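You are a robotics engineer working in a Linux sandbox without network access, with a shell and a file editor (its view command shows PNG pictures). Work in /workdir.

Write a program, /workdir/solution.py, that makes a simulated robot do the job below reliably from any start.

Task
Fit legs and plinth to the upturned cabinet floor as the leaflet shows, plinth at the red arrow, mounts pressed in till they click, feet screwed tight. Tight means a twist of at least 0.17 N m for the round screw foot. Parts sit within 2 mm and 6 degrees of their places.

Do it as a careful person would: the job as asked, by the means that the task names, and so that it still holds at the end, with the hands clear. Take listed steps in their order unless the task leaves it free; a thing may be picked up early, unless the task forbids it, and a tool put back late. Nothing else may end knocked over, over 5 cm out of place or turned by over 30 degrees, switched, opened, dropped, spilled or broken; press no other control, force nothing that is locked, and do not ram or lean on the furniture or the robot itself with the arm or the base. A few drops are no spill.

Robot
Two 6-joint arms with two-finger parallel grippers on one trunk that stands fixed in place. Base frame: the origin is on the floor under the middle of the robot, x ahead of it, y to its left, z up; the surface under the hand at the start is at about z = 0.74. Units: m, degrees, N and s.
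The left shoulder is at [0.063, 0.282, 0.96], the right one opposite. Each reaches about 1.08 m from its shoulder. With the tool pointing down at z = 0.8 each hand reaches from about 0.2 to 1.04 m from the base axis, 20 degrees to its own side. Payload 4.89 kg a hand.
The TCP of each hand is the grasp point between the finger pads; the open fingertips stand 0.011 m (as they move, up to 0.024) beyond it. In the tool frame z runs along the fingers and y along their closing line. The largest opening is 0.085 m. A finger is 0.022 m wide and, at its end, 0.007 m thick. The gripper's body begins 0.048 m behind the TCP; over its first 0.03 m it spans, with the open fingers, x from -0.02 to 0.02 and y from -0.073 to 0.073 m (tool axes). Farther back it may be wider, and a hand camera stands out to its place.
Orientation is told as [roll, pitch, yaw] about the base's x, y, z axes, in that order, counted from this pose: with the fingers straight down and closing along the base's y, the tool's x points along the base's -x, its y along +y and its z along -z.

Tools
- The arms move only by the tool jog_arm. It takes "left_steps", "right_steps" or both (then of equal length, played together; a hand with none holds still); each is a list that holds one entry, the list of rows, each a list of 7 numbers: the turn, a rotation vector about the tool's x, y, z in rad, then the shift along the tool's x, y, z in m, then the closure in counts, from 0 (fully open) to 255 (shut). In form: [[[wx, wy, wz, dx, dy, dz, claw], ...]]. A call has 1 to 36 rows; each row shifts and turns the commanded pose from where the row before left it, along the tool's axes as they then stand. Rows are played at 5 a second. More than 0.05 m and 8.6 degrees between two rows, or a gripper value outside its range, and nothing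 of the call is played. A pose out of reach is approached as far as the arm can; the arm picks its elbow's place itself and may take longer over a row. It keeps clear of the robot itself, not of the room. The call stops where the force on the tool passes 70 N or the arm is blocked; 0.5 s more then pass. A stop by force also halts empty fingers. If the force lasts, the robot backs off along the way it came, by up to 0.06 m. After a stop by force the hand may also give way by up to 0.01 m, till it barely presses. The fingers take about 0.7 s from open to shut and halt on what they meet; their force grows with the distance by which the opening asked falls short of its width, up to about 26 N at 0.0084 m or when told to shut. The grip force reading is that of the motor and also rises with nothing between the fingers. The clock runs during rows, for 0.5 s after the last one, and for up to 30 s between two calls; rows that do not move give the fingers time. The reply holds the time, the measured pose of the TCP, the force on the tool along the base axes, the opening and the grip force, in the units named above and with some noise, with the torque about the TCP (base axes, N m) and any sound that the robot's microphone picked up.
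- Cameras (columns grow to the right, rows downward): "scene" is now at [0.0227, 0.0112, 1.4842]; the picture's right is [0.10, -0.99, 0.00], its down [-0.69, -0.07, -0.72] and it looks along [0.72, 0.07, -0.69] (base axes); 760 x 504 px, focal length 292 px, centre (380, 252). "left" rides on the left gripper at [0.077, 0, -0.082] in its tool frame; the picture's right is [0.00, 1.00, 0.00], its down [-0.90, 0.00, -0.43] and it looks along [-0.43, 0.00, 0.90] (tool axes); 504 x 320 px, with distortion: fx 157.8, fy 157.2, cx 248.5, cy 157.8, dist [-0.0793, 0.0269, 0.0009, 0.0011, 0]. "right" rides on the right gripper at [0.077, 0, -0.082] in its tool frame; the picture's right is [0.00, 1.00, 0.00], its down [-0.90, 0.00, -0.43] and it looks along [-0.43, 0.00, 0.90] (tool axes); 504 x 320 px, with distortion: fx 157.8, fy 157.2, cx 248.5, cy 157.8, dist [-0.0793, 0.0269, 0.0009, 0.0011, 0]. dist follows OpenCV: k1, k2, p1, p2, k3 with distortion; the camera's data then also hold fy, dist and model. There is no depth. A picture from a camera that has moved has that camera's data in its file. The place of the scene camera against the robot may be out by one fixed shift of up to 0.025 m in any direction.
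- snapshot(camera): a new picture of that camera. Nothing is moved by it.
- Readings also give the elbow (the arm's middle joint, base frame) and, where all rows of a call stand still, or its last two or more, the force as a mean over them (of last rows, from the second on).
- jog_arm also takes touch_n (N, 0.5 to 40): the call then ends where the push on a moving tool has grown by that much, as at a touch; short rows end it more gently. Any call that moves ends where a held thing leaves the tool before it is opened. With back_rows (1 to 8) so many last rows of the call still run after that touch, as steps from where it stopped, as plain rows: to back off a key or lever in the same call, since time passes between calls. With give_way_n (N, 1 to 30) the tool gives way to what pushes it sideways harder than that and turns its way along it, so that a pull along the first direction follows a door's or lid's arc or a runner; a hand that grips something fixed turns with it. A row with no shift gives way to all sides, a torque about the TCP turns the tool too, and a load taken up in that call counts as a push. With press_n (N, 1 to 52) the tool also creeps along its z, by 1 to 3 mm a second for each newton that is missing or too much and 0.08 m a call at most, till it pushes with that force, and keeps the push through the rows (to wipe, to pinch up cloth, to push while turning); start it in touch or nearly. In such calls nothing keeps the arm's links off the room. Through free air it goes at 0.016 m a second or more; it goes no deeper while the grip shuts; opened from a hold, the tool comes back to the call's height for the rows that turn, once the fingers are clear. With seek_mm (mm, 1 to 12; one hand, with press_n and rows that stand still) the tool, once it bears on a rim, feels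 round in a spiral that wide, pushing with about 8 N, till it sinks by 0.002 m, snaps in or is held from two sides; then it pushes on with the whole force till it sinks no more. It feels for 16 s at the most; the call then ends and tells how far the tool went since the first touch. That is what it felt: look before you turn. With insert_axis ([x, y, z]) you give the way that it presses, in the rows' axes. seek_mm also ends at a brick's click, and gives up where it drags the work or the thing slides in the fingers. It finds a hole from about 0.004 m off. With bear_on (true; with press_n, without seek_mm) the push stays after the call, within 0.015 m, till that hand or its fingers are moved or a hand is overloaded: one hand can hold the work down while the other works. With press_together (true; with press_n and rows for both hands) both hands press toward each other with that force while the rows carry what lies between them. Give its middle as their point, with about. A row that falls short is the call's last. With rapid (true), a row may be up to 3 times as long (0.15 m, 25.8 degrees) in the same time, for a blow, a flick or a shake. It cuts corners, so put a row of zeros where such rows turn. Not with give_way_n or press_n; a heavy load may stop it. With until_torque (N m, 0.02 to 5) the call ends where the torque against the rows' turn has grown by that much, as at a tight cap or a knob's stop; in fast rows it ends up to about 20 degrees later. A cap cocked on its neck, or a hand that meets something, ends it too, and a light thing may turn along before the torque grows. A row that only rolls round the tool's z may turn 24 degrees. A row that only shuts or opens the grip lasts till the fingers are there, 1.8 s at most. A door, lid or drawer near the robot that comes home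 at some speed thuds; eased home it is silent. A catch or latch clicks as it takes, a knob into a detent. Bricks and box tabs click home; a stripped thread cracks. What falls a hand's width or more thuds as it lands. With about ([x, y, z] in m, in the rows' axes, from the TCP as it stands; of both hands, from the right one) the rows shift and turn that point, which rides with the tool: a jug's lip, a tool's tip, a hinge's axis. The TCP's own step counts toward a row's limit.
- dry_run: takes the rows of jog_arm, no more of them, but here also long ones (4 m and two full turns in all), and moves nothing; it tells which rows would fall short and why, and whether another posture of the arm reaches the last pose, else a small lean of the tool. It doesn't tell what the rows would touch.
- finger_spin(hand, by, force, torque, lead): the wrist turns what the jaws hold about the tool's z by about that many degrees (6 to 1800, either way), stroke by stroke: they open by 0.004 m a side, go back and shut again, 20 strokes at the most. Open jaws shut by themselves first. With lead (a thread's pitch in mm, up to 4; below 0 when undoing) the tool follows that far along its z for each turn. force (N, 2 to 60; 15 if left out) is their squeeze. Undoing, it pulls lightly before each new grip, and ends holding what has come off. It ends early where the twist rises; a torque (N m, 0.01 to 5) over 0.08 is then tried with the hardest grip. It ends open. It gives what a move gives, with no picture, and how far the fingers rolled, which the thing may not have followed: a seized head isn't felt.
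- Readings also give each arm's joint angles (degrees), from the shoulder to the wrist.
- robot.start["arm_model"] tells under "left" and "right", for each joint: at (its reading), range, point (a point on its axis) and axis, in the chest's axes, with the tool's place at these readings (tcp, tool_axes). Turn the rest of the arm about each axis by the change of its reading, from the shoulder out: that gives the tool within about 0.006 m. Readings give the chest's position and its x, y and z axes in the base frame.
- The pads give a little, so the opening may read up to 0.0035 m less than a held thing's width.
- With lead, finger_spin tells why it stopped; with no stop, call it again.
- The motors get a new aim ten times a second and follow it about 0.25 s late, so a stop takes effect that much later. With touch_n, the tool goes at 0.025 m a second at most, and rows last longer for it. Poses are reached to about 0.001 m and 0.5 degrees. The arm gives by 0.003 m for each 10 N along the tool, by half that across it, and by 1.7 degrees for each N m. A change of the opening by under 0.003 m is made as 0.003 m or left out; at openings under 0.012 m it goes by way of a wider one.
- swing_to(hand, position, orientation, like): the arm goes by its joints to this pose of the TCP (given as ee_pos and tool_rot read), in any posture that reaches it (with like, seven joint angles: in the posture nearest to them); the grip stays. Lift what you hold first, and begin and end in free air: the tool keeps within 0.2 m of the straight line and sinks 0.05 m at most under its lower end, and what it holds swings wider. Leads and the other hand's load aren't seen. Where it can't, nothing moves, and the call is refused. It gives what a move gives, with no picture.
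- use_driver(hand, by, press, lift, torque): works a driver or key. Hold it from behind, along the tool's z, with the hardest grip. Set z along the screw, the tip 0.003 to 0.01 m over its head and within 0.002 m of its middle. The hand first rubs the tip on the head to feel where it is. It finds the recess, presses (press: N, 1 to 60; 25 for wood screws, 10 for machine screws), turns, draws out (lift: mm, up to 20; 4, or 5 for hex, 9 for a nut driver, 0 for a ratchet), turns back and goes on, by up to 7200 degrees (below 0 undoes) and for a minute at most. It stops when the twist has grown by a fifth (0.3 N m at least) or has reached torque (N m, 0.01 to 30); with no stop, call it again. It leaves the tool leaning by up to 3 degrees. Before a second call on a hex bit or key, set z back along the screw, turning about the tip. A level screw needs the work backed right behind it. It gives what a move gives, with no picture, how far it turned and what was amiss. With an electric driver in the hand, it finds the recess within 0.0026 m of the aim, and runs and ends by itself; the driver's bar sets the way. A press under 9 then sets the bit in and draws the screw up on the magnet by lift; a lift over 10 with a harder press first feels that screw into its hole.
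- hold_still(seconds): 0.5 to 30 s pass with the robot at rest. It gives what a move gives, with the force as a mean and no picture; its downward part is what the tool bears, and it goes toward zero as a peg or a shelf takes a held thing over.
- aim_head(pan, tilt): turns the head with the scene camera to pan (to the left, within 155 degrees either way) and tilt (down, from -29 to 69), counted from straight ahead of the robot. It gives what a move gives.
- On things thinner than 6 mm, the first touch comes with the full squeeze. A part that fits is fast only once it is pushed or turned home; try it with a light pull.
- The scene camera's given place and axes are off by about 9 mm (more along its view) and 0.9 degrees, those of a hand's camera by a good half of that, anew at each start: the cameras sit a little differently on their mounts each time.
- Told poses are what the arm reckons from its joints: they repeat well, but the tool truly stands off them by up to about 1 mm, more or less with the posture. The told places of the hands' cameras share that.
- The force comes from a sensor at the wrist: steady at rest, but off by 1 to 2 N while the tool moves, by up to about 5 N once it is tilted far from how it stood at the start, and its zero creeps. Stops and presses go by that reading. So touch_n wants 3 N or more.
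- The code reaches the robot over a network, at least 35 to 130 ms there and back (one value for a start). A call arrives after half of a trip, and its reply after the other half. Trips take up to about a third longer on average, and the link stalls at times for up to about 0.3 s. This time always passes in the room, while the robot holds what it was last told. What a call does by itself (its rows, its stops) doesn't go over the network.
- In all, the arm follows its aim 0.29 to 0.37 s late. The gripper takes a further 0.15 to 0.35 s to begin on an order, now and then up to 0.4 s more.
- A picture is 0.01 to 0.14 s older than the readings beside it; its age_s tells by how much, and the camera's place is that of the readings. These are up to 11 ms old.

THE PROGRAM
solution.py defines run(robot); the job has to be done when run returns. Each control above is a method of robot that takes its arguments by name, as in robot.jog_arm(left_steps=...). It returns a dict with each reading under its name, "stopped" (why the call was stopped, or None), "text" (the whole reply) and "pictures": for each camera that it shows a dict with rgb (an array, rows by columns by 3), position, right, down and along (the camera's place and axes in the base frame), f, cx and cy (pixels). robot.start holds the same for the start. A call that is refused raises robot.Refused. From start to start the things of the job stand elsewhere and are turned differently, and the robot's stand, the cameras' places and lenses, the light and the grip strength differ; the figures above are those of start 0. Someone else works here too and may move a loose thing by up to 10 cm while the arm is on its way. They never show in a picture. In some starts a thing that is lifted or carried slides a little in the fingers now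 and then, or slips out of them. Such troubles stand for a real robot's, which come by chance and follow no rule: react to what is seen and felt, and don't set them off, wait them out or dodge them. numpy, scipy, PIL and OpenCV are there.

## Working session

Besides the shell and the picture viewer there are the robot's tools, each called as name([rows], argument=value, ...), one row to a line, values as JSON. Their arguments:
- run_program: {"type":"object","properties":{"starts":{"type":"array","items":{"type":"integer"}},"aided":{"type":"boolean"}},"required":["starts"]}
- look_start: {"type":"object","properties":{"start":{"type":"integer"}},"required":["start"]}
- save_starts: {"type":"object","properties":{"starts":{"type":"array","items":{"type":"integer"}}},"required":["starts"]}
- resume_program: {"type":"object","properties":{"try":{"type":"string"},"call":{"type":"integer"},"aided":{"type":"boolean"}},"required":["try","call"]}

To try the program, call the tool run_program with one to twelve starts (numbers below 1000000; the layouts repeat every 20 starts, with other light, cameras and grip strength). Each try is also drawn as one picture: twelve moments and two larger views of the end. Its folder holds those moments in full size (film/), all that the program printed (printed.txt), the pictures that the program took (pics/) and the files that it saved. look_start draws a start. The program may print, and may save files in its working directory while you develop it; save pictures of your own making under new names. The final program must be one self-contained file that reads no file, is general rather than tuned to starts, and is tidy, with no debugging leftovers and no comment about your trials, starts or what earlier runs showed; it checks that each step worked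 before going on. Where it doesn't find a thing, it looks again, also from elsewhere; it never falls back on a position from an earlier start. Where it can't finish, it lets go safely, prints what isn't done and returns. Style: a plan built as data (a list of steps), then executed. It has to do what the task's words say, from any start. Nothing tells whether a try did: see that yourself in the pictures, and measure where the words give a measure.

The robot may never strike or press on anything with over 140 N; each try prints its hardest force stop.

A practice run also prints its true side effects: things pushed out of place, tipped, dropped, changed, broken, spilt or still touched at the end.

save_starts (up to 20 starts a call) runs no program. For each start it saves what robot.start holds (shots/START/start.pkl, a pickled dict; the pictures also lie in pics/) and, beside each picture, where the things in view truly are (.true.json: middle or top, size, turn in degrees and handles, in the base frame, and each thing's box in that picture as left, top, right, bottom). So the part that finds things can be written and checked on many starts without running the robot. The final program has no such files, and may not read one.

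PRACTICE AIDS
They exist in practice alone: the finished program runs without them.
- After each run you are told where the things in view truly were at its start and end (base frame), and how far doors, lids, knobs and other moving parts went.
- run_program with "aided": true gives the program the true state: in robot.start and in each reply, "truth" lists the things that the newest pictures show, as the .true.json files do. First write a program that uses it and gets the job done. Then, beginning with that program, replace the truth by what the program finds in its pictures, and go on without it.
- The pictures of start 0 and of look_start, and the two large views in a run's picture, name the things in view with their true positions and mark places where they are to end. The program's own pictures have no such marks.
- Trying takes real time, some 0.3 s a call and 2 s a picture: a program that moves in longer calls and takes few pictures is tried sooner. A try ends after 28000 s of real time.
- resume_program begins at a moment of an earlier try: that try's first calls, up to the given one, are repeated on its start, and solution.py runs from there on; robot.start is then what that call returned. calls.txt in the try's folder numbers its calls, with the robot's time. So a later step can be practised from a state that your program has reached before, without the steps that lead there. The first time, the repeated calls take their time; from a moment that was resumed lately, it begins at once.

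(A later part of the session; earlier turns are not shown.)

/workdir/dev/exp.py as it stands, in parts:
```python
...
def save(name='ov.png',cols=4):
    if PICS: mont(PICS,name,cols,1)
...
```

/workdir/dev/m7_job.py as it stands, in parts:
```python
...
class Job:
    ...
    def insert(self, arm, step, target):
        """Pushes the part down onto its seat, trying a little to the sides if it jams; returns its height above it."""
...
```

```bash
cd /workdir && ls runs runs/014_start106 | head -120; cat all.txt | head -30; sed -n 1,80p runs/014_start106/log.txt | cut -c1-260
```

```text
runs:
002_start1
003_start1
004_start1
005_start100
005_start101
005_start102
005_start103
006_start104
006_start105
006_start106
006_start107
006_start108
006_start109
006_start110
006_start111
006_start112
006_start113
006_start114
006_start115
007_start116
007_start117
007_start118
007_start119
008_start102
009_start106
010_start106
011_start106
012_start106
013_start101
013_start106
013_start107
013_start115
014_start101
014_start106
014_start107
014_start110
014_start112
014_start115
014_start118
014_start119

runs/014_start106:
calls.txt
dbg_0076_inspect.jpg
dbg_0089_grip.jpg
dbg_0093_grip.jpg
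dbg_0093_seat.jpg
dbg_0099_grip.jpg
dbg_0103_grip.jpg
dbg_0107_measure.jpg
dbg_0114_inspect.jpg
dbg_0127_grip.jpg
dbg_0131_grip.jpg
dbg_0131_seat.jpg
dbg_0137_grip.jpg
dbg_0146_grip.jpg
dbg_0150_measure.jpg
dbg_0159_inspect.jpg
dbg_0173_grip.jpg
dbg_0177_grip.jpg
dbg_0177_seat.jpg
dbg_0183_grip.jpg
dbg_0191_grip.jpg
dbg_0195_measure.jpg
dbg_0202_inspect.jpg
dbg_0216_grip.jpg
dbg_0220_grip.jpg
dbg_0220_seat.jpg
dbg_0224_grip.jpg
dbg_0232_grip.jpg
dbg_0236_measure.jpg
dbg_0243_inspect.jpg
dbg_0253_grip.jpg
dbg_0256_grip.jpg
dbg_0256_seat.jpg
dbg_0262_grip.jpg
dbg_0270_grip.jpg
dbg_0274_measure.jpg
dbg_0281_inspect.jpg
dbg_0294_grip.jpg
dbg_0297_grip.jpg
dbg_0297_seat.jpg
dbg_0303_grip.jpg
dbg_0311_grip.jpg
dbg_0315_measure.jpg
dbg_0322_inspect.jpg
dbg_0335_grip.jpg
dbg_0338_grip.jpg
dbg_0338_seat.jpg
dbg_0344_grip.jpg
dbg_0352_grip.jpg
dbg_0356_measure.jpg
dbg_0366_inspect.jpg
dbg_0378_grip.jpg
dbg_0381_grip.jpg
dbg_0381_seat.jpg
dbg_0387_grip.jpg
dbg_0391_grip.jpg
dbg_0395_measure.jpg
dbg_0402_inspect.jpg
dbg_0416_grip.jpg
dbg_0419_grip.jpg
dbg_0419_seat.jpg
dbg_0425_grip.jpg
dbg_0431_grip.jpg
dbg_0435_measure.jpg
dbg_0443_inspect.jpg
dbg_0457_grip.jpg
dbg_0460_grip.jpg
dbg_0460_seat.jpg
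dbg_0466_grip.jpg
dbg_0475_grip.jpg
dbg_0484_grip.jpg
dbg_0488_measure.jpg
dbg_0496_inspect.jpg
dbg_0509_grip.jpg
dbg_0513_grip.jpg
dbg_0513_seat.jpg
dbg_0519_grip.jpg
== start 0 16
  green plinth             [0.931, -0.242, 0.798] yaw -91.0 tilt 0 [0.749, 0.847]  
  grey leg mount           [0.659, -0.25, 0.763] yaw -107.0 tilt 96 [0.738, 0.788]  
  grey leg mount           [0.67, 0.521, 0.758] yaw -106.0 tilt 0 [0.74, 0.777]  
  grey leg mount           [0.727, 0.398, 0.768] yaw -90.0 tilt 0 [0.75, 0.787]  
  grey leg mount           [0.77, -0.388, 0.763] yaw 123.0 tilt 15 [0.737, 0.79]  
  orange plinth catch      [0.725, 0.3, 0.757] yaw -90.0 tilt 0 [0.749, 0.765]  
  orange plinth catch      [0.729, -0.149, 0.757] yaw -91.0 tilt 0 [0.749, 0.765]  
  round screw foot         [0.803, 0.451, 0.767] yaw -50.0 tilt 2 [0.748, 0.787]  
  round screw foot         [0.829, 0.366, 0.767] yaw 141.0 tilt 3 [0.747, 0.788]  
  round screw foot         [0.863, -0.267, 0.767] yaw 134.0 tilt 2 [0.748, 0.787]  
  silver plinth vent       [0.923, 0.35, 0.774] yaw -90.0 tilt 0 [0.749, 0.799]  
  square black leg         [0.825, 0.294, 0.79] yaw -90.0 tilt 0 [0.75, 0.831]  
  square black leg         [0.83, -0.121, 0.79] yaw -91.0 tilt 0 [0.75, 0.831]  
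  square black leg         [0.881, 0.519, 0.789] yaw 179.0 tilt 0 [0.749, 0.83]  
  square black leg         [0.886, -0.142, 0.789] yaw 10.0 tilt 0 [0.749, 0.83]  
  upturned cabinet floor   [0.816, 0.081, 0.75] yaw -5.0 tilt 0 [0.74, 0.76]  
== start 1 16
  green plinth             [0.825, -0.251, 0.789] yaw 87.0 tilt 0 [0.74, 0.838]  [0.28, 0.025, 0.098]
  grey leg mount           [0.503, -0.332, 0.763] yaw -100.0 tilt 96 [0.738, 0.788]  [0.056, 0.046, 0.037]
  grey leg mount           [0.515, 0.375, 0.763] yaw 176.0 tilt 13 [0.738, 0.788]  [0.056, 0.046, 0.037]
  grey leg mount           [0.581, -0.219, 0.768] yaw -56.0 tilt 0 [0.75, 0.787]  [0.056, 0.046, 0.037]
  grey leg mount           [0.607, 0.537, 0.762] yaw 105.0 tilt 27 [0.73, 0.795]  [0.056, 0.046, 0.037]
  orange plinth catch      [0.512, 0.293, 0.753] yaw -98.0 tilt 10 [0.74, 0.766]  [0.039, 0.059, 0.016]
  orange plinth catch      [0.57, -0.145, 0.757] yaw -90.0 tilt 0 [0.749, 0.765]  [0.039, 0.059, 0.016]
  round screw foot         [0.669, -0.262, 0.768] yaw -90.0 tilt 0 [0.75, 0.786]  [0.051, 0.051, 0.036]
  round screw foot         [0.675, 0.458, 0.767] yaw -74.0 tilt 3 [0.748, 0.787]  [0.051, 0.051, 0.036]
  round screw foot         [0.704, 0.541, 0.758] yaw 69.0 tilt 0 [0.74, 0.776]  [0.051, 0.051, 0.036]
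  silver plinth vent       [0.773, 0.35, 0.774] yaw -90.0 tilt 0 [0.749, 0.799]  [0.13, 0.022, 0.05]
  square black leg         [0.669, -0.184, 0.79] yaw -90.0 tilt 0 [0.75, 0.831]  [0.034, 0.034, 0.081]
  69   86.5    update [('plinth', 0.75, 799, -177), ('mount', 0.75, 600, -196), ('foot', 0.72, 702, -293), ('mount', 0.68, 604, -290), ('mount', 0.67, 571, 449), ('leg', 0.64, 724, -66), ('mount', 0.59, 597, 605), ('foot', 0.58, 722, 539), ('foot', 0.58, 698, 
  69   86.5  stock [733.3 132.1 760. ] [  0.    0.  -90.1] [('[733.3 132.1 759.1] [  0.    0.  -90.1]', array([-3.3,  2.5,  6.7])), ('[735.2 130.  760.7] [  0.    0.  -90.2]', array([ 2.4, -3.1, -2.2]))] [(0.32, '[919.7 128.  741.7] [-0.1  0.2 -4.2]'), (0.48, 
  69   86.5  FIT mount 4 setbacks 0
  69   86.5      choose right [ 604.5 -290.4  762.7] [-0.   0.2 92.6] 0.68 (98, -78, 1.2)
  76  125.7      inspect 0.70 [ 604.7 -290.6  762.3] [ -0.5  -0.4 -87.8] moved 0.6 err [-0.2  0.5  0.8] tilt 1/0 yaw -88/-87.0
  76  125.7      grasp [ 0.   0.  28.3] [  0.   0. -90.] tool [ 605.  -290.4  790.5] [-0.4  0.5  2.2] gap 54
  80  131.4      take, last match 0.62 err [-0.2  0.6  0.6] tilt 1/0 yaw -88/-87.0
  86  140.8      took [0.7 0.4 0. ] [ 0.4  0.1 -0. ] F [ 0.5 -0.2  0.5] T [0.   0.08 0.01] gap 41.6 want 42.8
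  89  144.5      grip 0.70 [0. 0. 0.] [0. 0. 0.] gap 41.6 err [ 0.  -0.1  0.1] tilt 1/0 yaw -88/-87.0
  93  151.5      grip 0.70 [0. 0. 0.] [0. 0. 0.] gap 41.6 err [-0.6 -0.2  0.3] tilt 0/1 yaw -90/-90.0
  93  151.5    seat 0.70 [ 0.3 -0.4  0. ] yaw 0.1 tool right [657.4  32.8 851.1] [ 0.  -0.1 -0.3]
  99  157.3      grip 0.70 [0. 0. 0.] [0. 0. 0.] gap 41.6 err [-0.1 -0.1  0.2] tilt 0/1 yaw -90/-90.0
 100  162.9        >> jog_arm {'touch_n': 38} ['heard: snap', "stopped in row 24 (right hand): the force on the tool changed by as much as was asked; the commanded pose now lies on the row's line, as far along as the tool got"]
 100  162.9      push [ -0.   -0.  -38.8] 38 short 20.4 F [-1.  -0.4  2.2] T [-0.05 -0.17  0.04] gap 41.6 [ 0.1 -0.  -1.4] [ 0.4  0.  -0. ]
 103  165.0      grip 0.70 [0. 0. 0.] [0. 0. 0.] gap 41.6 err [ 0.1 -0.2 -1. ] tilt 0/0 yaw -90/-90.0
 103  165.0    inserted -1.4
 107  170.8    measure 0.45 [-0.2 -0.1 -0. ] [-1.   0.  -0.1] err [0.1 0.1 0.4] tilt 1/0 yaw -90/-90.0
 107  170.8  FIT mount 3 setbacks 0
 107  170.8      choose right [ 600.  -196.5  762.7] [  0.2  -0.3 -87.4] 0.75 (-98, -78, 1.2)
 114  182.2      inspect 0.62 [ 599.7 -196.4  762.6] [ -0.9  -0.2 -87.8] moved 0.2 err [-0.2  0.6  1.1] tilt 1/0 yaw -88/-87.0
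 114  182.2      grasp [ 0.   0.  28.3] [  0.   0. -90.] tool [ 600.1 -196.3  790.9] [-0.2  0.9  2.2] gap 54
 118  187.8      take, last match 0.63 err [-0.2  0.6  1.1] tilt 1/0 yaw -88/-87.0
 124  196.4      took [-0.3 -0.3 -0.5] [ 0.2  0.3 -0.3] F [-0.3 -0.3  0.6] T [ 0.   -0.02 -0.01] gap 41.6 want 42.8
 127  200.0      grip 0.62 [0. 0. 0.] [0. 0. 0.] gap 41.6 err [0.6 0.5 0.8] tilt 1/0 yaw -87/-87.0
 131  207.9      grip 0.62 [0. 0. 0.] [0. 0. 0.] gap 41.6 err [ 0.4 -0.2  0.7] tilt 0/1 yaw -90/-90.0
 131  207.9    seat 0.65 [-0.2 -0.6  0. ] yaw 0.0 tool right [657.4 228.8 850.5] [ 0.1  0.  -0.1]
 137  213.8      grip 0.62 [0. 0. 0.] [0. 0. 0.] gap 41.6 err [0.3 0.1 1.5] tilt 0/1 yaw -90/-90.0
 142  222.5        >> jog_arm {'touch_n': 38} ['heard: snap', "stopped in row 20 (right hand): the force on the tool changed by as much as was asked; the commanded pose now lies on the row's line, as far along as the tool got"]
 142  222.5      push [ -0.   -0.  -38.9] 38 short 25.8 F [ 0.2 -1.  -7.9] T [ 0.38  0.2  -0.09] gap 41.6 [-0.3  0.7  3.8] [-0.2  0.8 -0.3]
 143  226.7      push [ -0.   -0.  -25.8] 38 short 0.0 F [-8.4 -7.4 29.3] T [-0.15  0.18 -0.15] gap 41.6 [-0.6 -0.1 -0.2] [ 0.2  0.  -0.1]
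 146  229.2      grip 0.62 [0. 0. 0.] [0. 0. 0.] gap 41.6 err [0.7 0.4 0.2] tilt 0/0 yaw -90/-90.0
 146  229.2    inserted 1.8
 150  235.5    measure 0.57 [-1.3 -0.  -0.1] [-0.7  0.2 -0.3] err [0.5 0.  0.3] tilt 1/0 yaw -90/-90.0
 150  235.5  FIT mount 2 setbacks 0
 150  235.5      choose left [572.7 449.6 756.5] [ -0.1  14.7 179.9] 0.67 (-98, 92, 1.2)
 159  251.4      inspect 0.69 [573.3 449.7 755.7] [  -0.1   15.6 -179.3] moved 1.0 err [-1.4  1.7 -1.1] tilt 16/14 yaw -179/-179.0
 159  251.4      grasp [ 0.   0.  28.3] [  0.   0. -90.] tool [565.7 449.6 782.9] [ 15.6   0.1 -89.3] gap 54
 164  260.3      take, last match 0.60 err [-1.5  1.6 -0.8] tilt 16/14 yaw -179/-179.0
 170  269.0      took [-0.4 -0.9 -0.1] [ 0.2 -0.5 -0.1] F [0.1 0.7 0.7] T [-0.12 -0.01 -0.03] gap 41.6 want 42.8
 173  272.7      grip 0.69 [0. 0. 0.] [0. 0. 0.] gap 41.6 err [ 0.1  0.9 -0.6] tilt 15/14 yaw -179/-179.0
 177  280.4      grip 0.69 [0. 0. 0.] [0. 0. 0.] gap 41.6 err [-1.1  0.7 -1.3] tilt 0/1 yaw -90/-90.0
 177  280.4    seat 0.76 [0.5 0.8 0. ] yaw -0.1 tool left [825.9 231.6 848.5] [0.2 0.1 0.1]
 183  286.2      grip 0.69 [0. 0. 0.] [0. 0. 0.] gap 41.6 err [-1.1  0.6 -1.7] tilt 0/1 yaw -90/-90.0
 188  295.8        >> jog_arm {'touch_n': 38} ['heard: snap', "stopped in row 25 (left hand): the force on the tool changed by as much as was asked; the commanded pose now lies on the row's line, as far along as the tool got"]
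 188  295.8      push [ -0.   -0.  -39.4] 38 short 20.3 F [-4.6 -2.6  3. ] T [-0.03 -0.3  -0.05] gap 41.6 [ 1.2  0.  -1.2] [ 0.5 -0.1 -0. ]
 191  297.9      grip 0.69 [0. 0. 0.] [0. 0. 0.] gap 41.6 err [-1.1  0.6 -2.4] tilt 0/0 yaw -90/-90.0
 191  297.9    inserted -1.2
 195  304.1    measure 0.60 [-0.4 -0.4 -1. ] [-0.5  0.3 -0.4] err [-1.4  2.2 -2.2] tilt 1/0 yaw -91/-90.0
 195  304.1  FIT mount 1 setbacks 0
 195  304.1      choose left [597.5 602.  752.3] [  28.7   -0.5 -175.6] 0.59 (98, 92, 1.2)
 202  314.8      inspect 0.67 [597.5 601.8 751.3] [  30.5   -0.  -176.4] moved 1.1 err [-1.7  1.1 -1.1] tilt 30/29 yaw -176/-176.0
 202  314.8      grasp [ 0.  -1.6 28.2] [  0.   7. -90.] tool [596.7 614.6 776.4] [ -0.  -23.5 -86.4] gap 54
 207  323.9      take, last match 0.44 err [-1.7  1.1 -1.1] tilt 30/29 yaw -176/-176.0
 213  332.9      took [-0.2 -0.2 -0.5] [-0.  -0.3  0.3] F [-1.  -1.9 -1.2] T [ 0.16 -0.19  0.09] gap 41.6 want 42.8
 216  336.6      grip 0.67 [0. 0. 0.] [-0.  0. -0.] gap 41.6 err [-1.   0.8 -0.3] tilt 30/29 yaw -177/-176.0
 220  346.3      grip 0.67 [0. 0. 0.] [-0.  0. -0.] gap 41.6 err [-0.5  1.1 -0.1] tilt 0/1 yaw -90/-89.0
 220  346.3    seat 0.61 [0.7 1.1 0. ] yaw -0.0 tool left [828.1  34.1 848.6] [0.  6.9 0.2]
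 224  350.2      grip 0.67 [0. 0. 0.] [-0.  0. -0.] gap 41.6 err [-1.1  0.9 -0.5] tilt 0/1 yaw -90/-89.0
 229  359.8        >> jog_arm {'touch_n': 38} ['heard: snap', "stopped in row 24 (left hand): the force on the tool changed by as much as was asked; the commanded pose now lies on the row's line, as far along as the tool got"]
 229  359.8      push [ -0.   -0.  -38.2] 38 short 20.7 F [-4.8 -1.1  2.4] T [ 0.08 -0.12  0.02] gap 41.6 [1.2 0.3 0.1] [ 0.3 -0.1  0.3]
 232  361.9      grip 0.67 [0. 0. 0.] [-0.  0. -0.] gap 41.6 err [-0.8  0.9 -1.1] tilt 0/0 yaw -90/-89.0
 232  361.9    inserted 0.1
 236  367.6    measure 0.53 [-0.3 -0.1 -0.7] [-0.8  0.2  0.6] err [-1.1  2.4 -1.9] tilt 1/0 yaw -89/-89.0
 236  367.6  FIT leg 4 setbacks 0
 236  367.6      choose left [723.7 346.2 768.9] [ 0.2 -0.4  0.1] 0.54 (-98, 92, 27.3)
 243  379.5      inspect 0.51 [723.6 346.  768.4] [-0.2 -0.   0. ] moved 0.4 err [-1.4  2.  -1. ] tilt 0/0 yaw 0/-90.0
 243  379.5      grasp [ 0.   0.  49.9] [  0.   0. -90.] tool [723.6 346.1 818.3] [-0.2 -0.   0. ] gap 39
 247  385.2      take, last match 0.55 err [-1.4  2.1 -1. ] tilt 0/0 yaw -0/-90.0
 250  390.7      took [ 0.1 -0.3  0. ] [-0.  -0.1  0.3] F [ 0.1 -1.8  0. ] T [ 0.09 -0.01  0.01] gap 28.0 want 27.8
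 253  394.4      grip 0.51 [0. 0. 0.] [0. 0. 0.] gap 28.0 err [-1.5  0.6 -2.2] tilt 0/0 yaw -0/-90.0
 256  398.3      grip 0.51 [0. 0. 0.] [0. 0. 0.] gap 28.0 err [-1.3  0.8 -1.5] tilt 0/0 yaw 0/-90.0
 256  398.3    seat 0.53 [-0.1  1.1  0. ] yaw -0.1 tool left [825.8 229.7 904.8] [0.2 0.1 0.2]
 262  404.1      grip 0.51 [0. 0. 0.] [0. 0. 0.] gap 28.0 err [-1.2  0.7 -1.9] tilt 0/1 yaw -0/-90.0
 267  413.2      push [ -0.   -0.  -33.2] 10 short 6.8 F [ 0.5 -1.6  0.1] T [0.03 0.03 0.01] gap 28.0 [ 0.5 -0.7 -1. ] [ 0.1 -0.3 -0.1]
 270  415.3      grip 0.51 [0. 0. 0.] [0. 0. 0.] gap 28.0 err [-1.3  0.4 -2. ] tilt 0/0 yaw -0/-90.0
 270  415.3    inserted -1.0
 274  420.7    measure 0.66 [ 0.1  0.4 -1.3] [-0.1  0.4 -0.3] err [-1.5  2.5 -2.3] tilt 0/0 yaw -0/-90.0
 274  420.7  FIT leg 3 setbacks 0
 274  420.7      choose left [820.2 497.6 767.6] [-0.4  0.  61.2] 0.49 (98, 92, 27.3)
 281  432.2      inspect 0.65 [820.2 497.8 767.9] [ 0.1  0.2 60.4] moved 0.4 err [-1.7  1.8 -0.5] tilt 0/0 yaw 60/151.0
```

View /workdir/runs/014_start106/film.png

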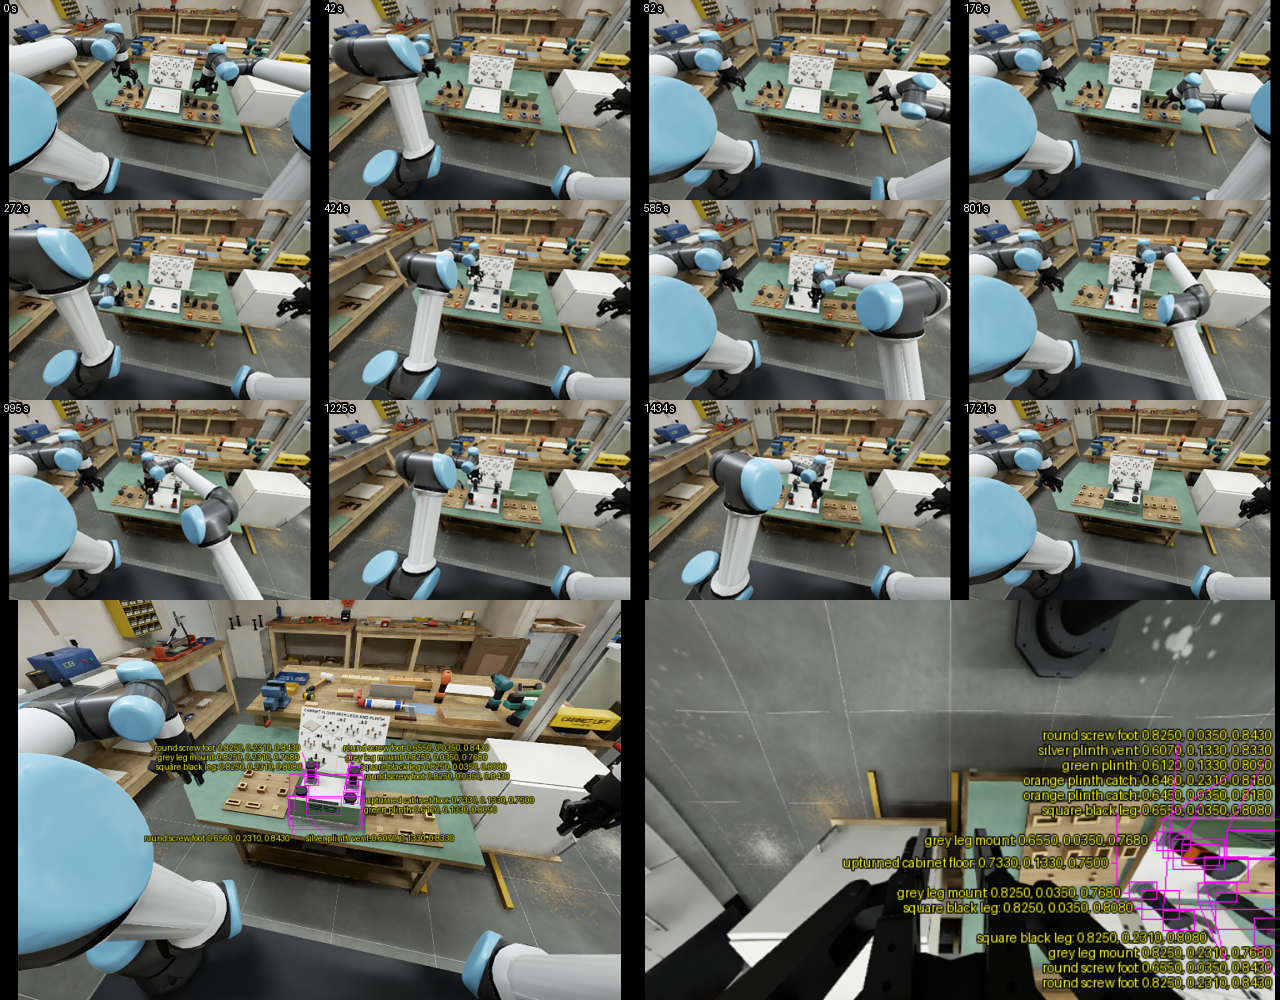

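```bash
cd /workdir && cat dev/mont.py dev/t_grip0.py && python3 - <<'E'
import sys,glob
sys.path.insert(0,'dev')
from mont import mont
import numpy as np
from PIL import Image
fs=sorted(glob.glob('runs/014_start106/dbg_*_seat.jpg'))
print(len(fs))
ims=[np.array(Image.open(f)) for f in fs]
W=Image.new('RGB',(390*4,390*4))
for k,im in enumerate(ims): W.paste(Image.fromarray(im),(390*(k%4),390*(k//4)))
W.save('/tmp/m.jpg',quality=90)
E
```

```text
import sys
from PIL import Image
def mont(files, out, cols=2, scale=2, crop=None, rot=False):
    ims=[Image.open(f).convert('RGB') if isinstance(f,str) else Image.fromarray(f) for f in files]
    if crop: ims=[i.crop(crop) for i in ims]
    if rot: ims=[i.rotate(180) for i in ims]
    ims=[i.resize((int(i.width*scale),int(i.height*scale)),Image.BICUBIC) for i in ims]
    w=max(i.width for i in ims); h=max(i.height for i in ims)
    rows=(len(ims)+cols-1)//cols
    W=Image.new('RGB',(w*cols,h*rows))
    for k,i in enumerate(ims): W.paste(i,((k%cols)*w,(k//cols)*h))
    W.save(out)
exec(open('/workdir/dev/lib.py').read())
np.set_printoptions(suppress=True,linewidth=200,precision=1)
D=[]
for run in sorted(os.path.basename(p) for p in glob.glob('/workdir/runs/014_*')):
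    last=None; k=0
    for r in records(run):
        sh=SH[r['shape']]; v=r['view']; nom=v['tool']@r['grip']; mid=apply(nom,sh.middle)
        T=[t for t in r['truth'] if t['name'].endswith(sh.name)]
        if not T: continue
        t=min(T,key=lambda t:norm(mid-t['centre']))
        if norm(mid-t['centre'])>.03: continue
        new=last is None or not np.allclose(last,r['grip']); last=r['grip']; k=0 if new else k+1
        D.append(dict(run=run,k=k,r=r,true=t,err=(np.array(t['centre'])-mid)@v['tool'][:3,:3]*1e3,dtilt=t['tilt']-angle(nom[:3,2],UP),ntilt=angle(nom[:3,2],UP)))
pickle.dump(D,open('/workdir/data/grips.pkl','wb'))
line=''
for d in D:
    if d['k']==0: print(line); line='%s %4d %-6s'%(d['run'][-3:],d['r']['call'],d['r']['shape'])
    if d['k']<5: line+=' | %4.1f %4.1f %4.1f %3.0f'%(*d['err'],d['dtilt'])
print(line)
16
```

View /tmp/m.jpg

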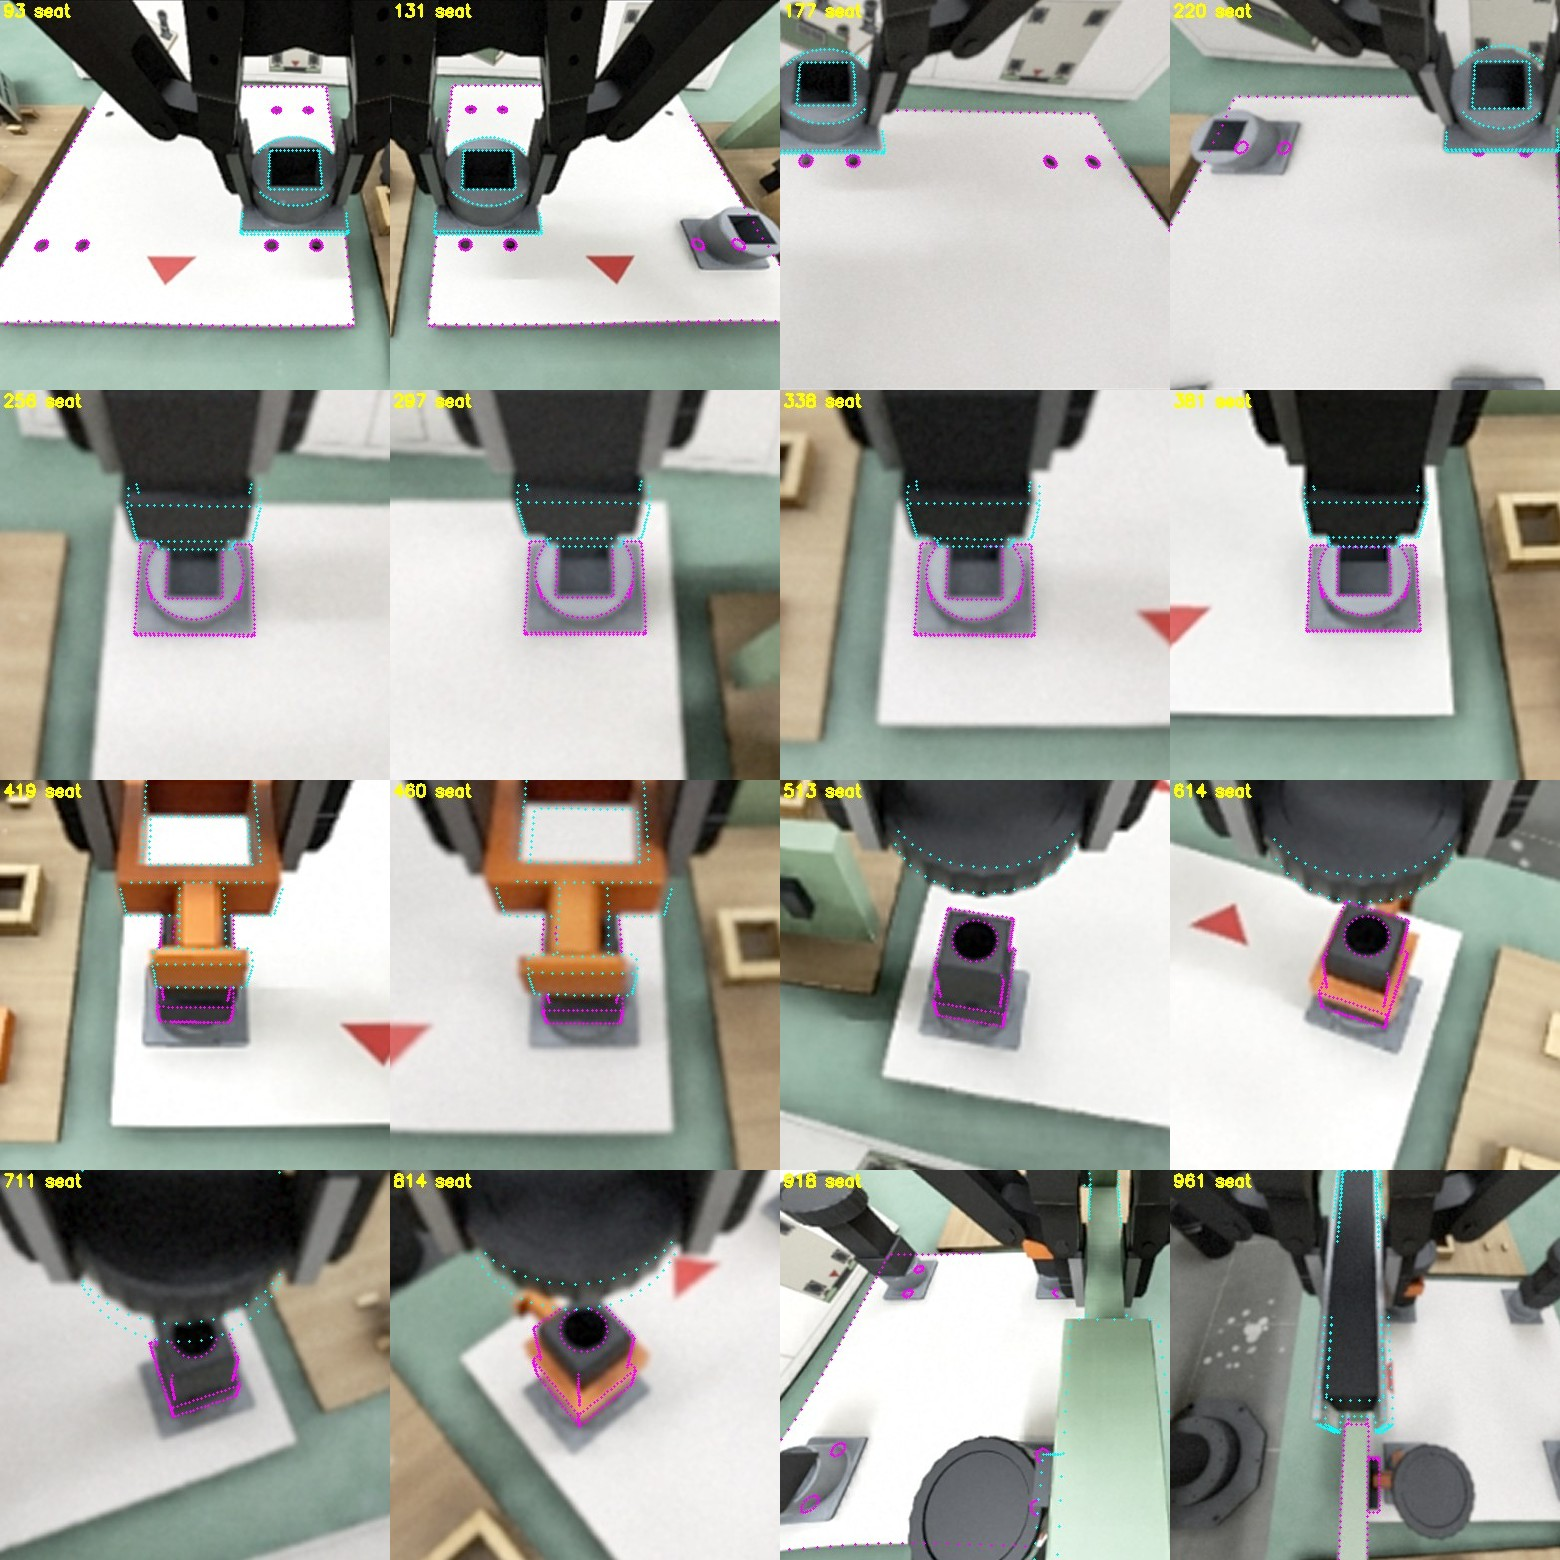

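```bash
cd /workdir && for s in 101 107 110 112 115 118 119; do echo "== $s"; grep -c . runs/014_start$s/log.txt; cat runs/014_start$s/printed.txt | uniq -c | cut -c1-150 | head -24; done
```

```text
== 101
248
      4 mount fitted
      3 leg fitted
      1 solution.py:1814: UserWarning: Gimbal lock detected. Setting third angle to zero since it is not possible to uniquely determine all angles.
      1   if after: after(self, r, ctx, *a, **k)
      1 leg fitted
      1 catch fitted
      8 setback: the catch is no longer where it was
      1 stopped: too many setbacks; not fitted: 1 x catch, 4 x foot, 1 x plinth, 1 x vent
== 107
318
      3 mount fitted
      6 setback: the mount does not go in
      2 setback: no free way for the arm
      1 stopped: too many setbacks; not fitted: 1 x mount, 4 x leg, 2 x catch, 4 x foot, 1 x plinth, 1 x vent
== 110
94
      3 mount fitted
      1 setback: the mount slipped out of the fingers
      7 setback: the mount cannot be got at
      1 stopped: too many setbacks; not fitted: 1 x mount, 4 x leg, 2 x catch, 4 x foot, 1 x plinth, 1 x vent
== 112
575
      3 mount fitted
      3 setback: the mount does not go in
      1 mount fitted
      4 leg fitted
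      1 catch fitted
      3 setback: the catch does not go in
      1 catch fitted
      1 foot fitted
      1 setback: the fingers did not get round the part
      2 setback: the leg is no longer where it was
      1 setback: the arm did not get through: stopped in row 2 (right hand): the force on the tool changed by as much as was asked; the commanded pose
      2 setback: the leg is no longer where it was
      1 setback: the arm did not get through: stopped in row 2 (right hand): the force on the tool changed by as much as was asked; the commanded pose
      1 setback: the leg is no longer where it was
      1 stopped: too many setbacks; not fitted: 3 x foot, 1 x plinth, 1 x vent
      8 setback: the arm did not get through: stopped in row 2 (right hand): the force on the tool changed by as much as was asked; the commanded pose
      1 the hands could not be taken clear
== 115
547
      3 mount fitted
      3 setback: the mount does not go in
      1 mount fitted
      1 leg fitted
      8 setback: the leg does not go in
      1 stopped: too many setbacks; not fitted: 3 x leg, 2 x catch, 4 x foot, 1 x plinth, 1 x vent
== 118
368
      4 mount fitted
      1 setback: the leg does not go in
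      2 setback: the arm did not get to its place
      3 leg fitted
      1 solution.py:1814: UserWarning: Gimbal lock detected. Setting third angle to zero since it is not possible to uniquely determine all angles.
      1   if after: after(self, r, ctx, *a, **k)
      1 leg fitted
      2 catch fitted
      1 foot fitted
      1 setback: the fingers did not get round the part
      1 setback: the arm did not get through: None
      1 setback: the arm did not get to its place
      1 setback: the foot does not go in
      1 setback: the leg is no longer where it was
      1 setback: the foot slipped out of the fingers
      2 setback: the leg is no longer where it was
      1 stopped: too many setbacks; not fitted: 3 x foot, 1 x plinth, 1 x vent
== 119
459
      3 mount fitted
      1 setback: the mount is no longer where it was
      1 mount fitted
      4 leg fitted
      2 catch fitted
      4 foot fitted
      1 setback: no free way for the arm
      1 plinth fitted
      1 setback: the vent does not go in
      2 setback: the arm did not get to its place
      2 setback: the arm did not get through: None
      1 setback: the arm did not get to its place
      1 setback: the arm did not get through: None
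      1 setback: the arm did not get to its place
      1 stopped: too many setbacks; not fitted: 1 x vent
      5 setback: the arm did not get through: None
```

```bash
cd /workdir && grep -n "FIT vent" runs/014_start119/log.txt | head; awk '/FIT vent/{f=1} f' runs/014_start119/log.txt | cut -c1-230 | head -60; grep -h "stroke span" runs/014_start106/log.txt | cut -c1-200 | head -34
```

```text
337:1248 2232.5  FIT vent 1 setbacks 0
387:1366 2415.9  FIT vent 1 setbacks 1
411:1418 2495.1  FIT vent 1 setbacks 2
421:1432 2517.1  FIT vent 1 setbacks 4
425:1438 2527.8  FIT vent 1 setbacks 5
435:1452 2549.8  FIT vent 1 setbacks 7
1248 2232.5  FIT vent 1 setbacks 0
1248 2232.5      choose left [1003.5  294.8  755.2] [  2.7  -0.1 154.3] 0.33 (0, -126, 54)
1257 2249.5      inspect 0.43 [1003.8  297.   754.9] [  0.3  -0.1 154. ] moved 1.5 err [-1.1  1.1 -0.1] tilt 0/0 yaw 154/154.0
1257 2249.5      grasp [-2.1  0.  38. ] [  0. -15.   0.] tool [1002.   298.1  792.8] [ -0.3 -14.9 -25.9] gap 33
1261 2255.9      take, last match 0.50 err [-1.2  1.  -0.2] tilt 0/0 yaw 154/154.0
1267 2264.5      took [ 0.3 -0.1 -0.1] [ 0.4 -0.1  0.3] F [-0.2 -1.6  0.7] T [ 0.14  0.   -0.01] gap 22.0 want 21.8
1270 2268.2      grip 0.43 [0. 0. 0.] [-0.  0. -0.] gap 22.0 err [-1.8  0.9 -0.1] tilt 1/0 yaw 154/154.0
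1273 2274.4      grip 0.43 [0. 0. 0.] [-0.  0. -0.] gap 22.0 err [-0.7 -1.8 -0.8] tilt 0/1 yaw -92/-92.0
1273 2274.4    seat 0.73 [-0.1 -2.4  0. ] yaw 0.2 tool left [755.3  29.1 952.2] [  0.1 -14.8  87.9]
1279 2280.3      grip 0.43 [0. 0. 0.] [-0.  0. -0.] gap 22.0 err [-0.6 -1.1 -0.7] tilt 0/1 yaw -92/-91.0
1283 2286.8      push [ -0.  -0. -64.] 10 short 50.7 F [ 0.3 -0.8  0.5] T [ 0.17 -0.03 -0.05] gap 22.0 [-0.4  0.4 41.9] [0.2 0.4 0.1]
1284 2289.3      push [ -0.   -0.  -49.9] 10 short 43.9 F [ 0.8 -0.9 -0.2] T [ 0.12  0.02 -0.01] gap 22.0 [-0.   0.6 35.9] [0.2 0.2 0.1]
1285 2291.6      push [ -0.   -0.  -43.9] 10 short 40.0 F [ 0.2 -1.1 -0.4] T [ 0.14 -0.03 -0.05] gap 22.0 [-0.4  0.3 32. ] [0.3 0.3 0.2]
1288 2293.7      grip 0.43 [0. 0. 0.] [-0.  0. -0.] gap 22.0 err [-0.3 -0.3 -1.4] tilt 0/12 yaw -92/-92.0
1289 2295.6      push [ 0.   0.  24.1] 30 short 0.0 F [ 0.  -1.1 -1. ] T [ 0.15 -0.01 -0.06] gap 22.0 [-0.8 -0.3 56. ] [-0.2  0.3  0.1]
1294 2304.3      push [ -0.  -0. -64.] 10 short 39.9 F [-0.5  2.1  1.4] T [ 0.33 -0.03  0.04] gap 22.0 [-2.2  0.3 31.7] [-0.2  0.7 -0.2]
1295 2306.1      push [ -0.   -0.  -39.7] 10 short 39.6 F [-0.6  2.4  1.1] T [ 0.22 -0.02 -0.01] gap 22.0 [-2.1  0.3 31.6] [-0.2  0.8 -0.2]
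1298 2308.2      grip 0.43 [0. 0. 0.] [-0.  0. -0.] gap 22.0 err [-0.  -0.8 -1.2] tilt 0/12 yaw -92/-92.0
1299 2310.1      push [ 0.  0. 24.] 30 short 0.0 F [ 0.5 -1.  -1.1] T [ 0.16  0.03 -0.04] gap 22.0 [-0.  -0.1 55.3] [-0.4  0.1 -0.1]
1304 2319.2      push [ -0.   -0.  -63.8] 10 short 37.2 F [ 0.1 -0.9 -0.3] T [ 0.16  0.01 -0.02] gap 22.0 [-0.7  0.7 29.6] [ 0.4  0.  -0.1]
1305 2321.5      push [ -0.   -0.  -37.6] 10 short 33.7 F [ 0.  -1.5 -0.1] T [ 0.17 -0.03 -0.02] gap 22.0 [-0.9  1.  25.7] [0.2 0.  0.1]
1306 2323.6      push [ -0.   -0.  -33.7] 10 short 30.7 F [ 0.  -1.2 -0.2] T [ 0.16 -0.04 -0.03] gap 22.0 [-0.7  1.  22.7] [0.2 0.1 0.1]
1309 2325.7      grip 0.43 [0. 0. 0.] [-0.  0. -0.] gap 22.0 err [-0.3 -0.1 -2.2] tilt 0/21 yaw -92/-91.0
1310 2328.0      push [ 0.   0.  32.9] 30 short 0.0 F [ 0.  -1.3 -0.6] T [ 0.18 -0.02 -0.05] gap 22.0 [-0.5  0.6 56. ] [ 0.3 -0.4  0.2]
1315 2338.0      push [ -0.   -0.  -64.6] 10 short 31.1 F [-0.1 -0.3  1.8] T [ 0.17 -0.04  0.04] gap 22.0 [ 0.1  0.6 22.6] [ 0.1 -0.1 -0.2]
1316 2339.7      push [ -0.   -0.  -30.6] 10 short 30.5 F [ 0.4 -0.2  1.7] T [ 0.17 -0.03  0.02] gap 22.0 [ 0.   0.7 22.5] [ 0.3  0.  -0.1]
1319 2341.8      grip 0.43 [0. 0. 0.] [-0.  0. -0.] gap 22.0 err [ 0.3  0.3 -2.8] tilt 0/21 yaw -92/-92.0
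1320 2344.1      push [ 0.   0.  33.5] 30 short 0.0 F [ 0.  -0.9 -0.9] T [ 0.13 -0.04 -0.04] gap 22.0 [ 1.5  0.3 55.7] [ 0.3 -0.1 -0.1]
1325 2352.4      push [ -0.   -0.  -64.4] 10 short 42.1 F [-0.4  2.9  0.2] T [ 0.23 -0.06 -0.1 ] gap 22.0 [-2.7  2.4 34.6] [ 0.2  0.7 -0.2]
1326 2354.4      push [ -0.   -0.  -42.6] 10 short 39.0 F [0.3 3.5 0.4] T [ 0.24 -0.05 -0.04] gap 22.0 [-2.9  2.9 31. ] [ 0.3  0.3 -0.3]
1327 2356.1      push [ -0.  -0. -39.] 10 short 38.9 F [0.4 2.3 1.2] T [ 0.17 -0.03 -0.04] gap 22.0 [-2.6  2.7 30.9] [ 0.3  0.2 -0.2]
1330 2358.2      grip 0.43 [0. 0. 0.] [-0.  0. -0.] gap 22.0 err [-0.  -0.4 -2.1] tilt 0/20 yaw -92/-92.0
1331 2360.1      push [ 0.   0.  24.8] 30 short 0.0 F [ 0.2 -1.1 -0.6] T [ 0.14  0.   -0.03] gap 22.0 [ 0.1  1.3 55.6] [ 0.3  0.2 -0.3]
1336 2368.7      push [ -0.   -0.  -63.9] 10 short 38.8 F [0.3 3.8 0.4] T [ 0.22 -0.07  0.05] gap 22.0 [-2.4 -1.1 31. ] [ 0.5 -0.2  0. ]
1337 2370.8      push [ -0.  -0. -39.] 10 short 34.3 F [-0.4 -0.1  1.1] T [ 0.22 -0.04 -0.01] gap 22.0 [-3.2 -0.4 26.3] [ 0.3 -0.3  0.2]
1338 2372.6      push [ -0.   -0.  -34.3] 10 short 34.2 F [-0.4 -0.9  2. ] T [ 0.26 -0.03 -0.01] gap 22.0 [-3.3 -0.3 26.2] [ 0.3 -0.2  0.2]
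1341 2374.7      grip 0.43 [0. 0. 0.] [-0.  0. -0.] gap 22.0 err [ 0.3 -0.2 -3. ] tilt 0/18 yaw -92/-91.0
1342 2376.8      push [ 0.   0.  29.7] 30 short 0.0 F [ 0.3 -1.1 -0.5] T [ 0.15  0.   -0.03] gap 22.0 [-2.9 -0.2 55.7] [ 0.3 -0.4  0.2]
1347 2386.6      push [ -0.   -0.  -63.9] 10 short 31.7 F [-0.5 -0.9 -0.1] T [ 0.14 -0.04 -0.01] gap 22.0 [-1.7  0.4 24.1] [0.1 0.1 0.1]
1348 2388.5      push [ -0.   -0.  -32.1] 10 short 29.7 F [-0.6 -0.9  0.8] T [ 0.12 -0.05  0.  ] gap 22.0 [-1.6  0.2 21.7] [-0.1  0.2 -0. ]
1349 2390.8      push [ -0.   -0.  -29.7] 10 short 26.8 F [ 0.2 -1.1  0.9] T [ 0.07 -0.02  0.01] gap 22.0 [-1.5  0.2 18.8] [0.1 0.4 0. ]
1352 2392.9      grip 0.43 [0. 0. 0.] [-0.  0. -0.] gap 22.0 err [-0.3  0.7 -3.2] tilt 0/24 yaw -92/-92.0
1353 2395.4      push [ 0.   0.  36.9] 30 short 0.0 F [ 0.1 -0.8 -0.8] T [ 0.12  0.   -0.02] gap 22.0 [-1.8  0.  55.8] [-0.3 -0.2  0. ]
1358 2404.8      push [ -0.   -0.  -63.6] 10 short 32.4 F [-0.9  2.3  0.9] T [ 0.08 -0.02 -0.05] gap 22.0 [ 0.6  1.  24.7] [ 0.1  0.  -0.1]
1359 2407.3      push [ -0.   -0.  -32.7] 10 short 26.6 F [-0.6  2.   0.8] T [ 0.24  0.   -0.03] gap 22.0 [-0.1  0.6 18.6] [0.2 0.8 0.2]
1360 2409.0      push [ -0.   -0.  -26.6] 10 short 26.4 F [-0.9  2.   1.8] T [ 0.37  0.08 -0.02] gap 22.0 [-0.3  0.7 18.5] [0.1 1.  0.2]
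1363 2411.2      grip 0.43 [0. 0. 0.] [-0.  0. -0.] gap 22.0 err [ 0.3  0.1 -3.6] tilt 1/24 yaw -92/-92.0
1364 2413.7      push [ 0.   0.  37.4] 30 short 0.0 F [-0.1 -0.7 -1. ] T [ 0.1  -0.04 -0.06] gap 22.0 [ 2.7  0.3 55.3] [-0.1  0.3  0.1]
1364 2413.7      !! insert the vent does not go in
1364 2413.7  RECOVER
1366 2415.9  FIT vent 1 setbacks 1
1368 2417.1      grip 0.43 [0. 0. 0.] [-0.  0. -0.] gap 22.0 err [-0.1  0.6 -3. ] tilt 0/24 yaw -92/-92.0
1372 2420.6      grip 0.43 [0. 0. 0.] [-0.  0. -0.] gap 22.0 err [-0.4  0.6 -3.6] tilt 0/23 yaw -92/-92.0
1372 2420.6    seat 0.65 [-0.6 -0.4  0. ] yaw 0.1 tool left [756.6  33.5 951.4] [  0.1 -14.8  88.3]
1378 2426.5      grip 0.43 [0. 0. 0.] [-0.  0. -0.] gap 22.0 err [ 0.3  0.3 -3.2] tilt 0/23 yaw -92/-92.0
1382 2434.5      push [ -0.   -0.  -64.1] 10 short 37.2 F [0.1 2.2 0.3] T [ 0.15 -0.07  0.02] gap 22.0 [-2.1  0.2 29.6] [0.3 0.  0.2]
1383 2436.9      push [ -0.   -0.  -37.6] 10 short 31.8 F [-0.6  0.7  1.6] T [ 0.07 -0.02  0.01] gap 22.0 [-3.   0.7 23.8] [ 0.1 -0.1 -0.1]
1384 2439.4      push [ -0.   -0.  -31.8] 10 short 26.5 F [ 0.2 -2.5  1.7] T [ 0.16 -0.05  0.  ] gap 22.0 [-1.9  0.8 18.5] [ 0.4  0.1 -0. ]
1387 2441.5      grip 0.43 [0. 0. 0.] [-0.  0. -0.] gap 22.0 err [ 0.1  0.8 -4.5] tilt 0/25 yaw -92/-92.0
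1388 2444.0      push [ 0.   0.  37.2] 30 short 0.0 F [-0.1 -0.7 -0.7] T [ 0.1  -0.05 -0.07] gap 22.0 [-2.7  0.9 55.1] [ 0.3 -0.1 -0. ]
 528  794.7      stroke span 330 to go 2364 turned 330 False F0 [ 1.2  2.  -0.1] F [-4.7  2.3  2.2] T [0.3  0.44 0.04] gap 51.1 twist 0.04 lean 1
 544  830.3      stroke span 330 to go 1710 turned 330 False F0 [ 0.  -0.2  2.8] F [-0.1 -0.1  4.9] T [ 0.15 -0.01  0.06] gap 50.8 twist 0.06 lean 1
 548  843.7      stroke span 330 to go 1380 turned 330 False F0 [-0.4 -0.1 -0.1] F [-0.4 -0.3  5. ] T [-0.05 -0.06  0.05] gap 50.4 twist 0.05 lean 0
 552  856.8      stroke span 330 to go 1050 turned 330 False F0 [ 0.  -0.2 -0.1] F [-0.4 -0.1  3. ] T [ 0.07 -0.04  0.04] gap 51.1 twist 0.04 lean 0
 556  869.7      stroke span 330 to go 720 turned 330 False F0 [-0.2 -0.3  2.8] F [-0.4 -0.2  4.6] T [-0.04 -0.02  0.05] gap 50.4 twist 0.05 lean 0
 563  900.0      stroke span 330 to go 390 turned 330 False F0 [ 0.2  0.3 -0.2] F [0.9 0.1 0. ] T [-0.03 -0.23  0.05] gap 50.8 twist 0.05 lean 1
 585  939.9      stroke span 330 to go 60 turned 181 True F0 [ 0.  -0.3  2.2] F [ 2.4 -3.8  4.8] T [-0.15 -0.05  0.3 ] gap 51.1 twist 0.30 lean 0
 630 1011.9      stroke span 330 to go 2489 turned 330 False F0 [0.9 1.7 0. ] F [-1.2  1.   2.8] T [0.14 0.27 0.05] gap 51.1 twist 0.05 lean 0
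 645 1045.7      stroke span 330 to go 1774 turned 330 False F0 [-0.1  0.2  0.3] F [-1.4  1.8  2.4] T [0.08 0.12 0.04] gap 50.4 twist 0.04 lean 0
 649 1058.8      stroke span 330 to go 1444 turned 330 False F0 [0.1 0.  0. ] F [-0.2  1.7  4.3] T [0.02 0.   0.06] gap 50.8 twist 0.06 lean 0
 653 1071.8      stroke span 330 to go 1114 turned 330 False F0 [ 0.  -0.1 -0.4] F [-0.9  2.   3.6] T [0.14 0.16 0.04] gap 51.1 twist 0.04 lean 0
 657 1084.9      stroke span 330 to go 784 turned 330 False F0 [0.  0.4 2.4] F [-0.5  1.6  4.7] T [-0.02  0.03  0.04] gap 50.4 twist 0.04 lean 0
 663 1110.8      stroke span 330 to go 454 turned 330 False F0 [ 0.1  0.3 -0.4] F [-0.6  2.   0.4] T [0.11 0.27 0.05] gap 50.8 twist 0.05 lean 0
 681 1146.2      stroke span 330 to go 124 turned 178 True F0 [-0.1  0.2 -0.5] F [-2.3  1.2  4.8] T [0.11 0.19 0.3 ] gap 51.1 twist 0.30 lean 0
 727 1225.0      stroke span 330 to go 2127 turned 330 False F0 [ 0.5 -1.   0. ] F [ 2.1 -2.5  8.7] T [0.08 0.   0.02] gap 51.1 twist 0.03 lean 7
 742 1259.2      stroke span 330 to go 2041 turned 330 False F0 [-0.3 -1.3 -0.1] F [ 0.5 -0.6  2.4] T [ 0.2  -0.04  0.04] gap 50.8 twist 0.04 lean 0
 746 1272.0      stroke span 330 to go 1711 turned 330 False F0 [-0.1 -1.9 -1.1] F [ 1.5 -0.8  2.2] T [ 0.23 -0.06  0.04] gap 50.4 twist 0.04 lean 0
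 750 1285.1      stroke span 330 to go 1381 turned 330 False F0 [ 0.1 -2.  -0.9] F [-0.4 -0.7  2.9] T [0.2  0.04 0.04] gap 50.8 twist 0.04 lean 0
 754 1298.3      stroke span 330 to go 1051 turned 330 False F0 [ 0.5 -1.3 -1.3] F [ 0.4 -0.5  2.3] T [ 0.18 -0.05  0.04] gap 50.8 twist 0.04 lean 0
 758 1311.4      stroke span 330 to go 721 turned 330 False F0 [-0.1 -1.1 -0.9] F [ 1.  -0.7  2.2] T [0.32 0.02 0.03] gap 50.4 twist 0.03 lean 0
 765 1341.0      stroke span 330 to go 391 turned 330 False F0 [-0.1 -1.2 -0.7] F [-0.7  2.5 -0.5] T [ 0.46 -0.03  0.04] gap 50.8 twist 0.04 lean 0
 785 1378.3      stroke span 330 to go 61 turned 179 True F0 [ 0.1 -0.7 -1.7] F [ 1.3 -1.5  1.7] T [ 0.2  -0.21  0.31] gap 51.1 twist 0.31 lean 0
 830 1446.2      stroke span 330 to go 2475 turned 330 False F0 [ 1.  -2.3  1.1] F [ 3.1 -2.5  5.7] T [ 0.07 -0.13  0.03] gap 51.1 twist 0.03 lean 0
 845 1481.3      stroke span 330 to go 2374 turned 330 False F0 [ 0.  -1.1 -0.7] F [-0.7 -2.8  3.2] T [ 0.13 -0.15  0.03] gap 50.8 twist 0.03 lean 0
 849 1494.8      stroke span 330 to go 2044 turned 330 False F0 [-0.4 -1.4 -1. ] F [ 0.8 -1.2  1.5] T [ 0.14 -0.03  0.02] gap 50.4 twist 0.02 lean 0
 853 1508.2      stroke span 330 to go 1714 turned 330 False F0 [ 0.  -1.2 -1.3] F [ 0.7 -1.9  0.7] T [ 0.14 -0.11  0.04] gap 51.1 twist 0.04 lean 0
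 857 1521.5      stroke span 330 to go 1384 turned 330 False F0 [-1.  -1.6 -1.3] F [ 0.9 -1.9  2. ] T [0.19 0.03 0.02] gap 50.4 twist 0.02 lean 0
 861 1534.3      stroke span 330 to go 1054 turned 330 False F0 [-0.1 -0.7 -0.8] F [-0.1 -1.6  2.1] T [ 0.22 -0.14  0.03] gap 50.4 twist 0.03 lean 0
 865 1547.2      stroke span 330 to go 724 turned 330 False F0 [-0.7 -1.4 -1.1] F [ 0.4 -0.7  1.3] T [ 0.17 -0.05  0.03] gap 51.1 twist 0.03 lean 0
 889 1584.7      stroke span 330 to go 394 turned 182 True F0 [ 0.1 -0.6 -1.7] F [-0.2 -1.1  2.2] T [ 0.26 -0.13  0.31] gap 50.4 twist 0.31 lean 0
```

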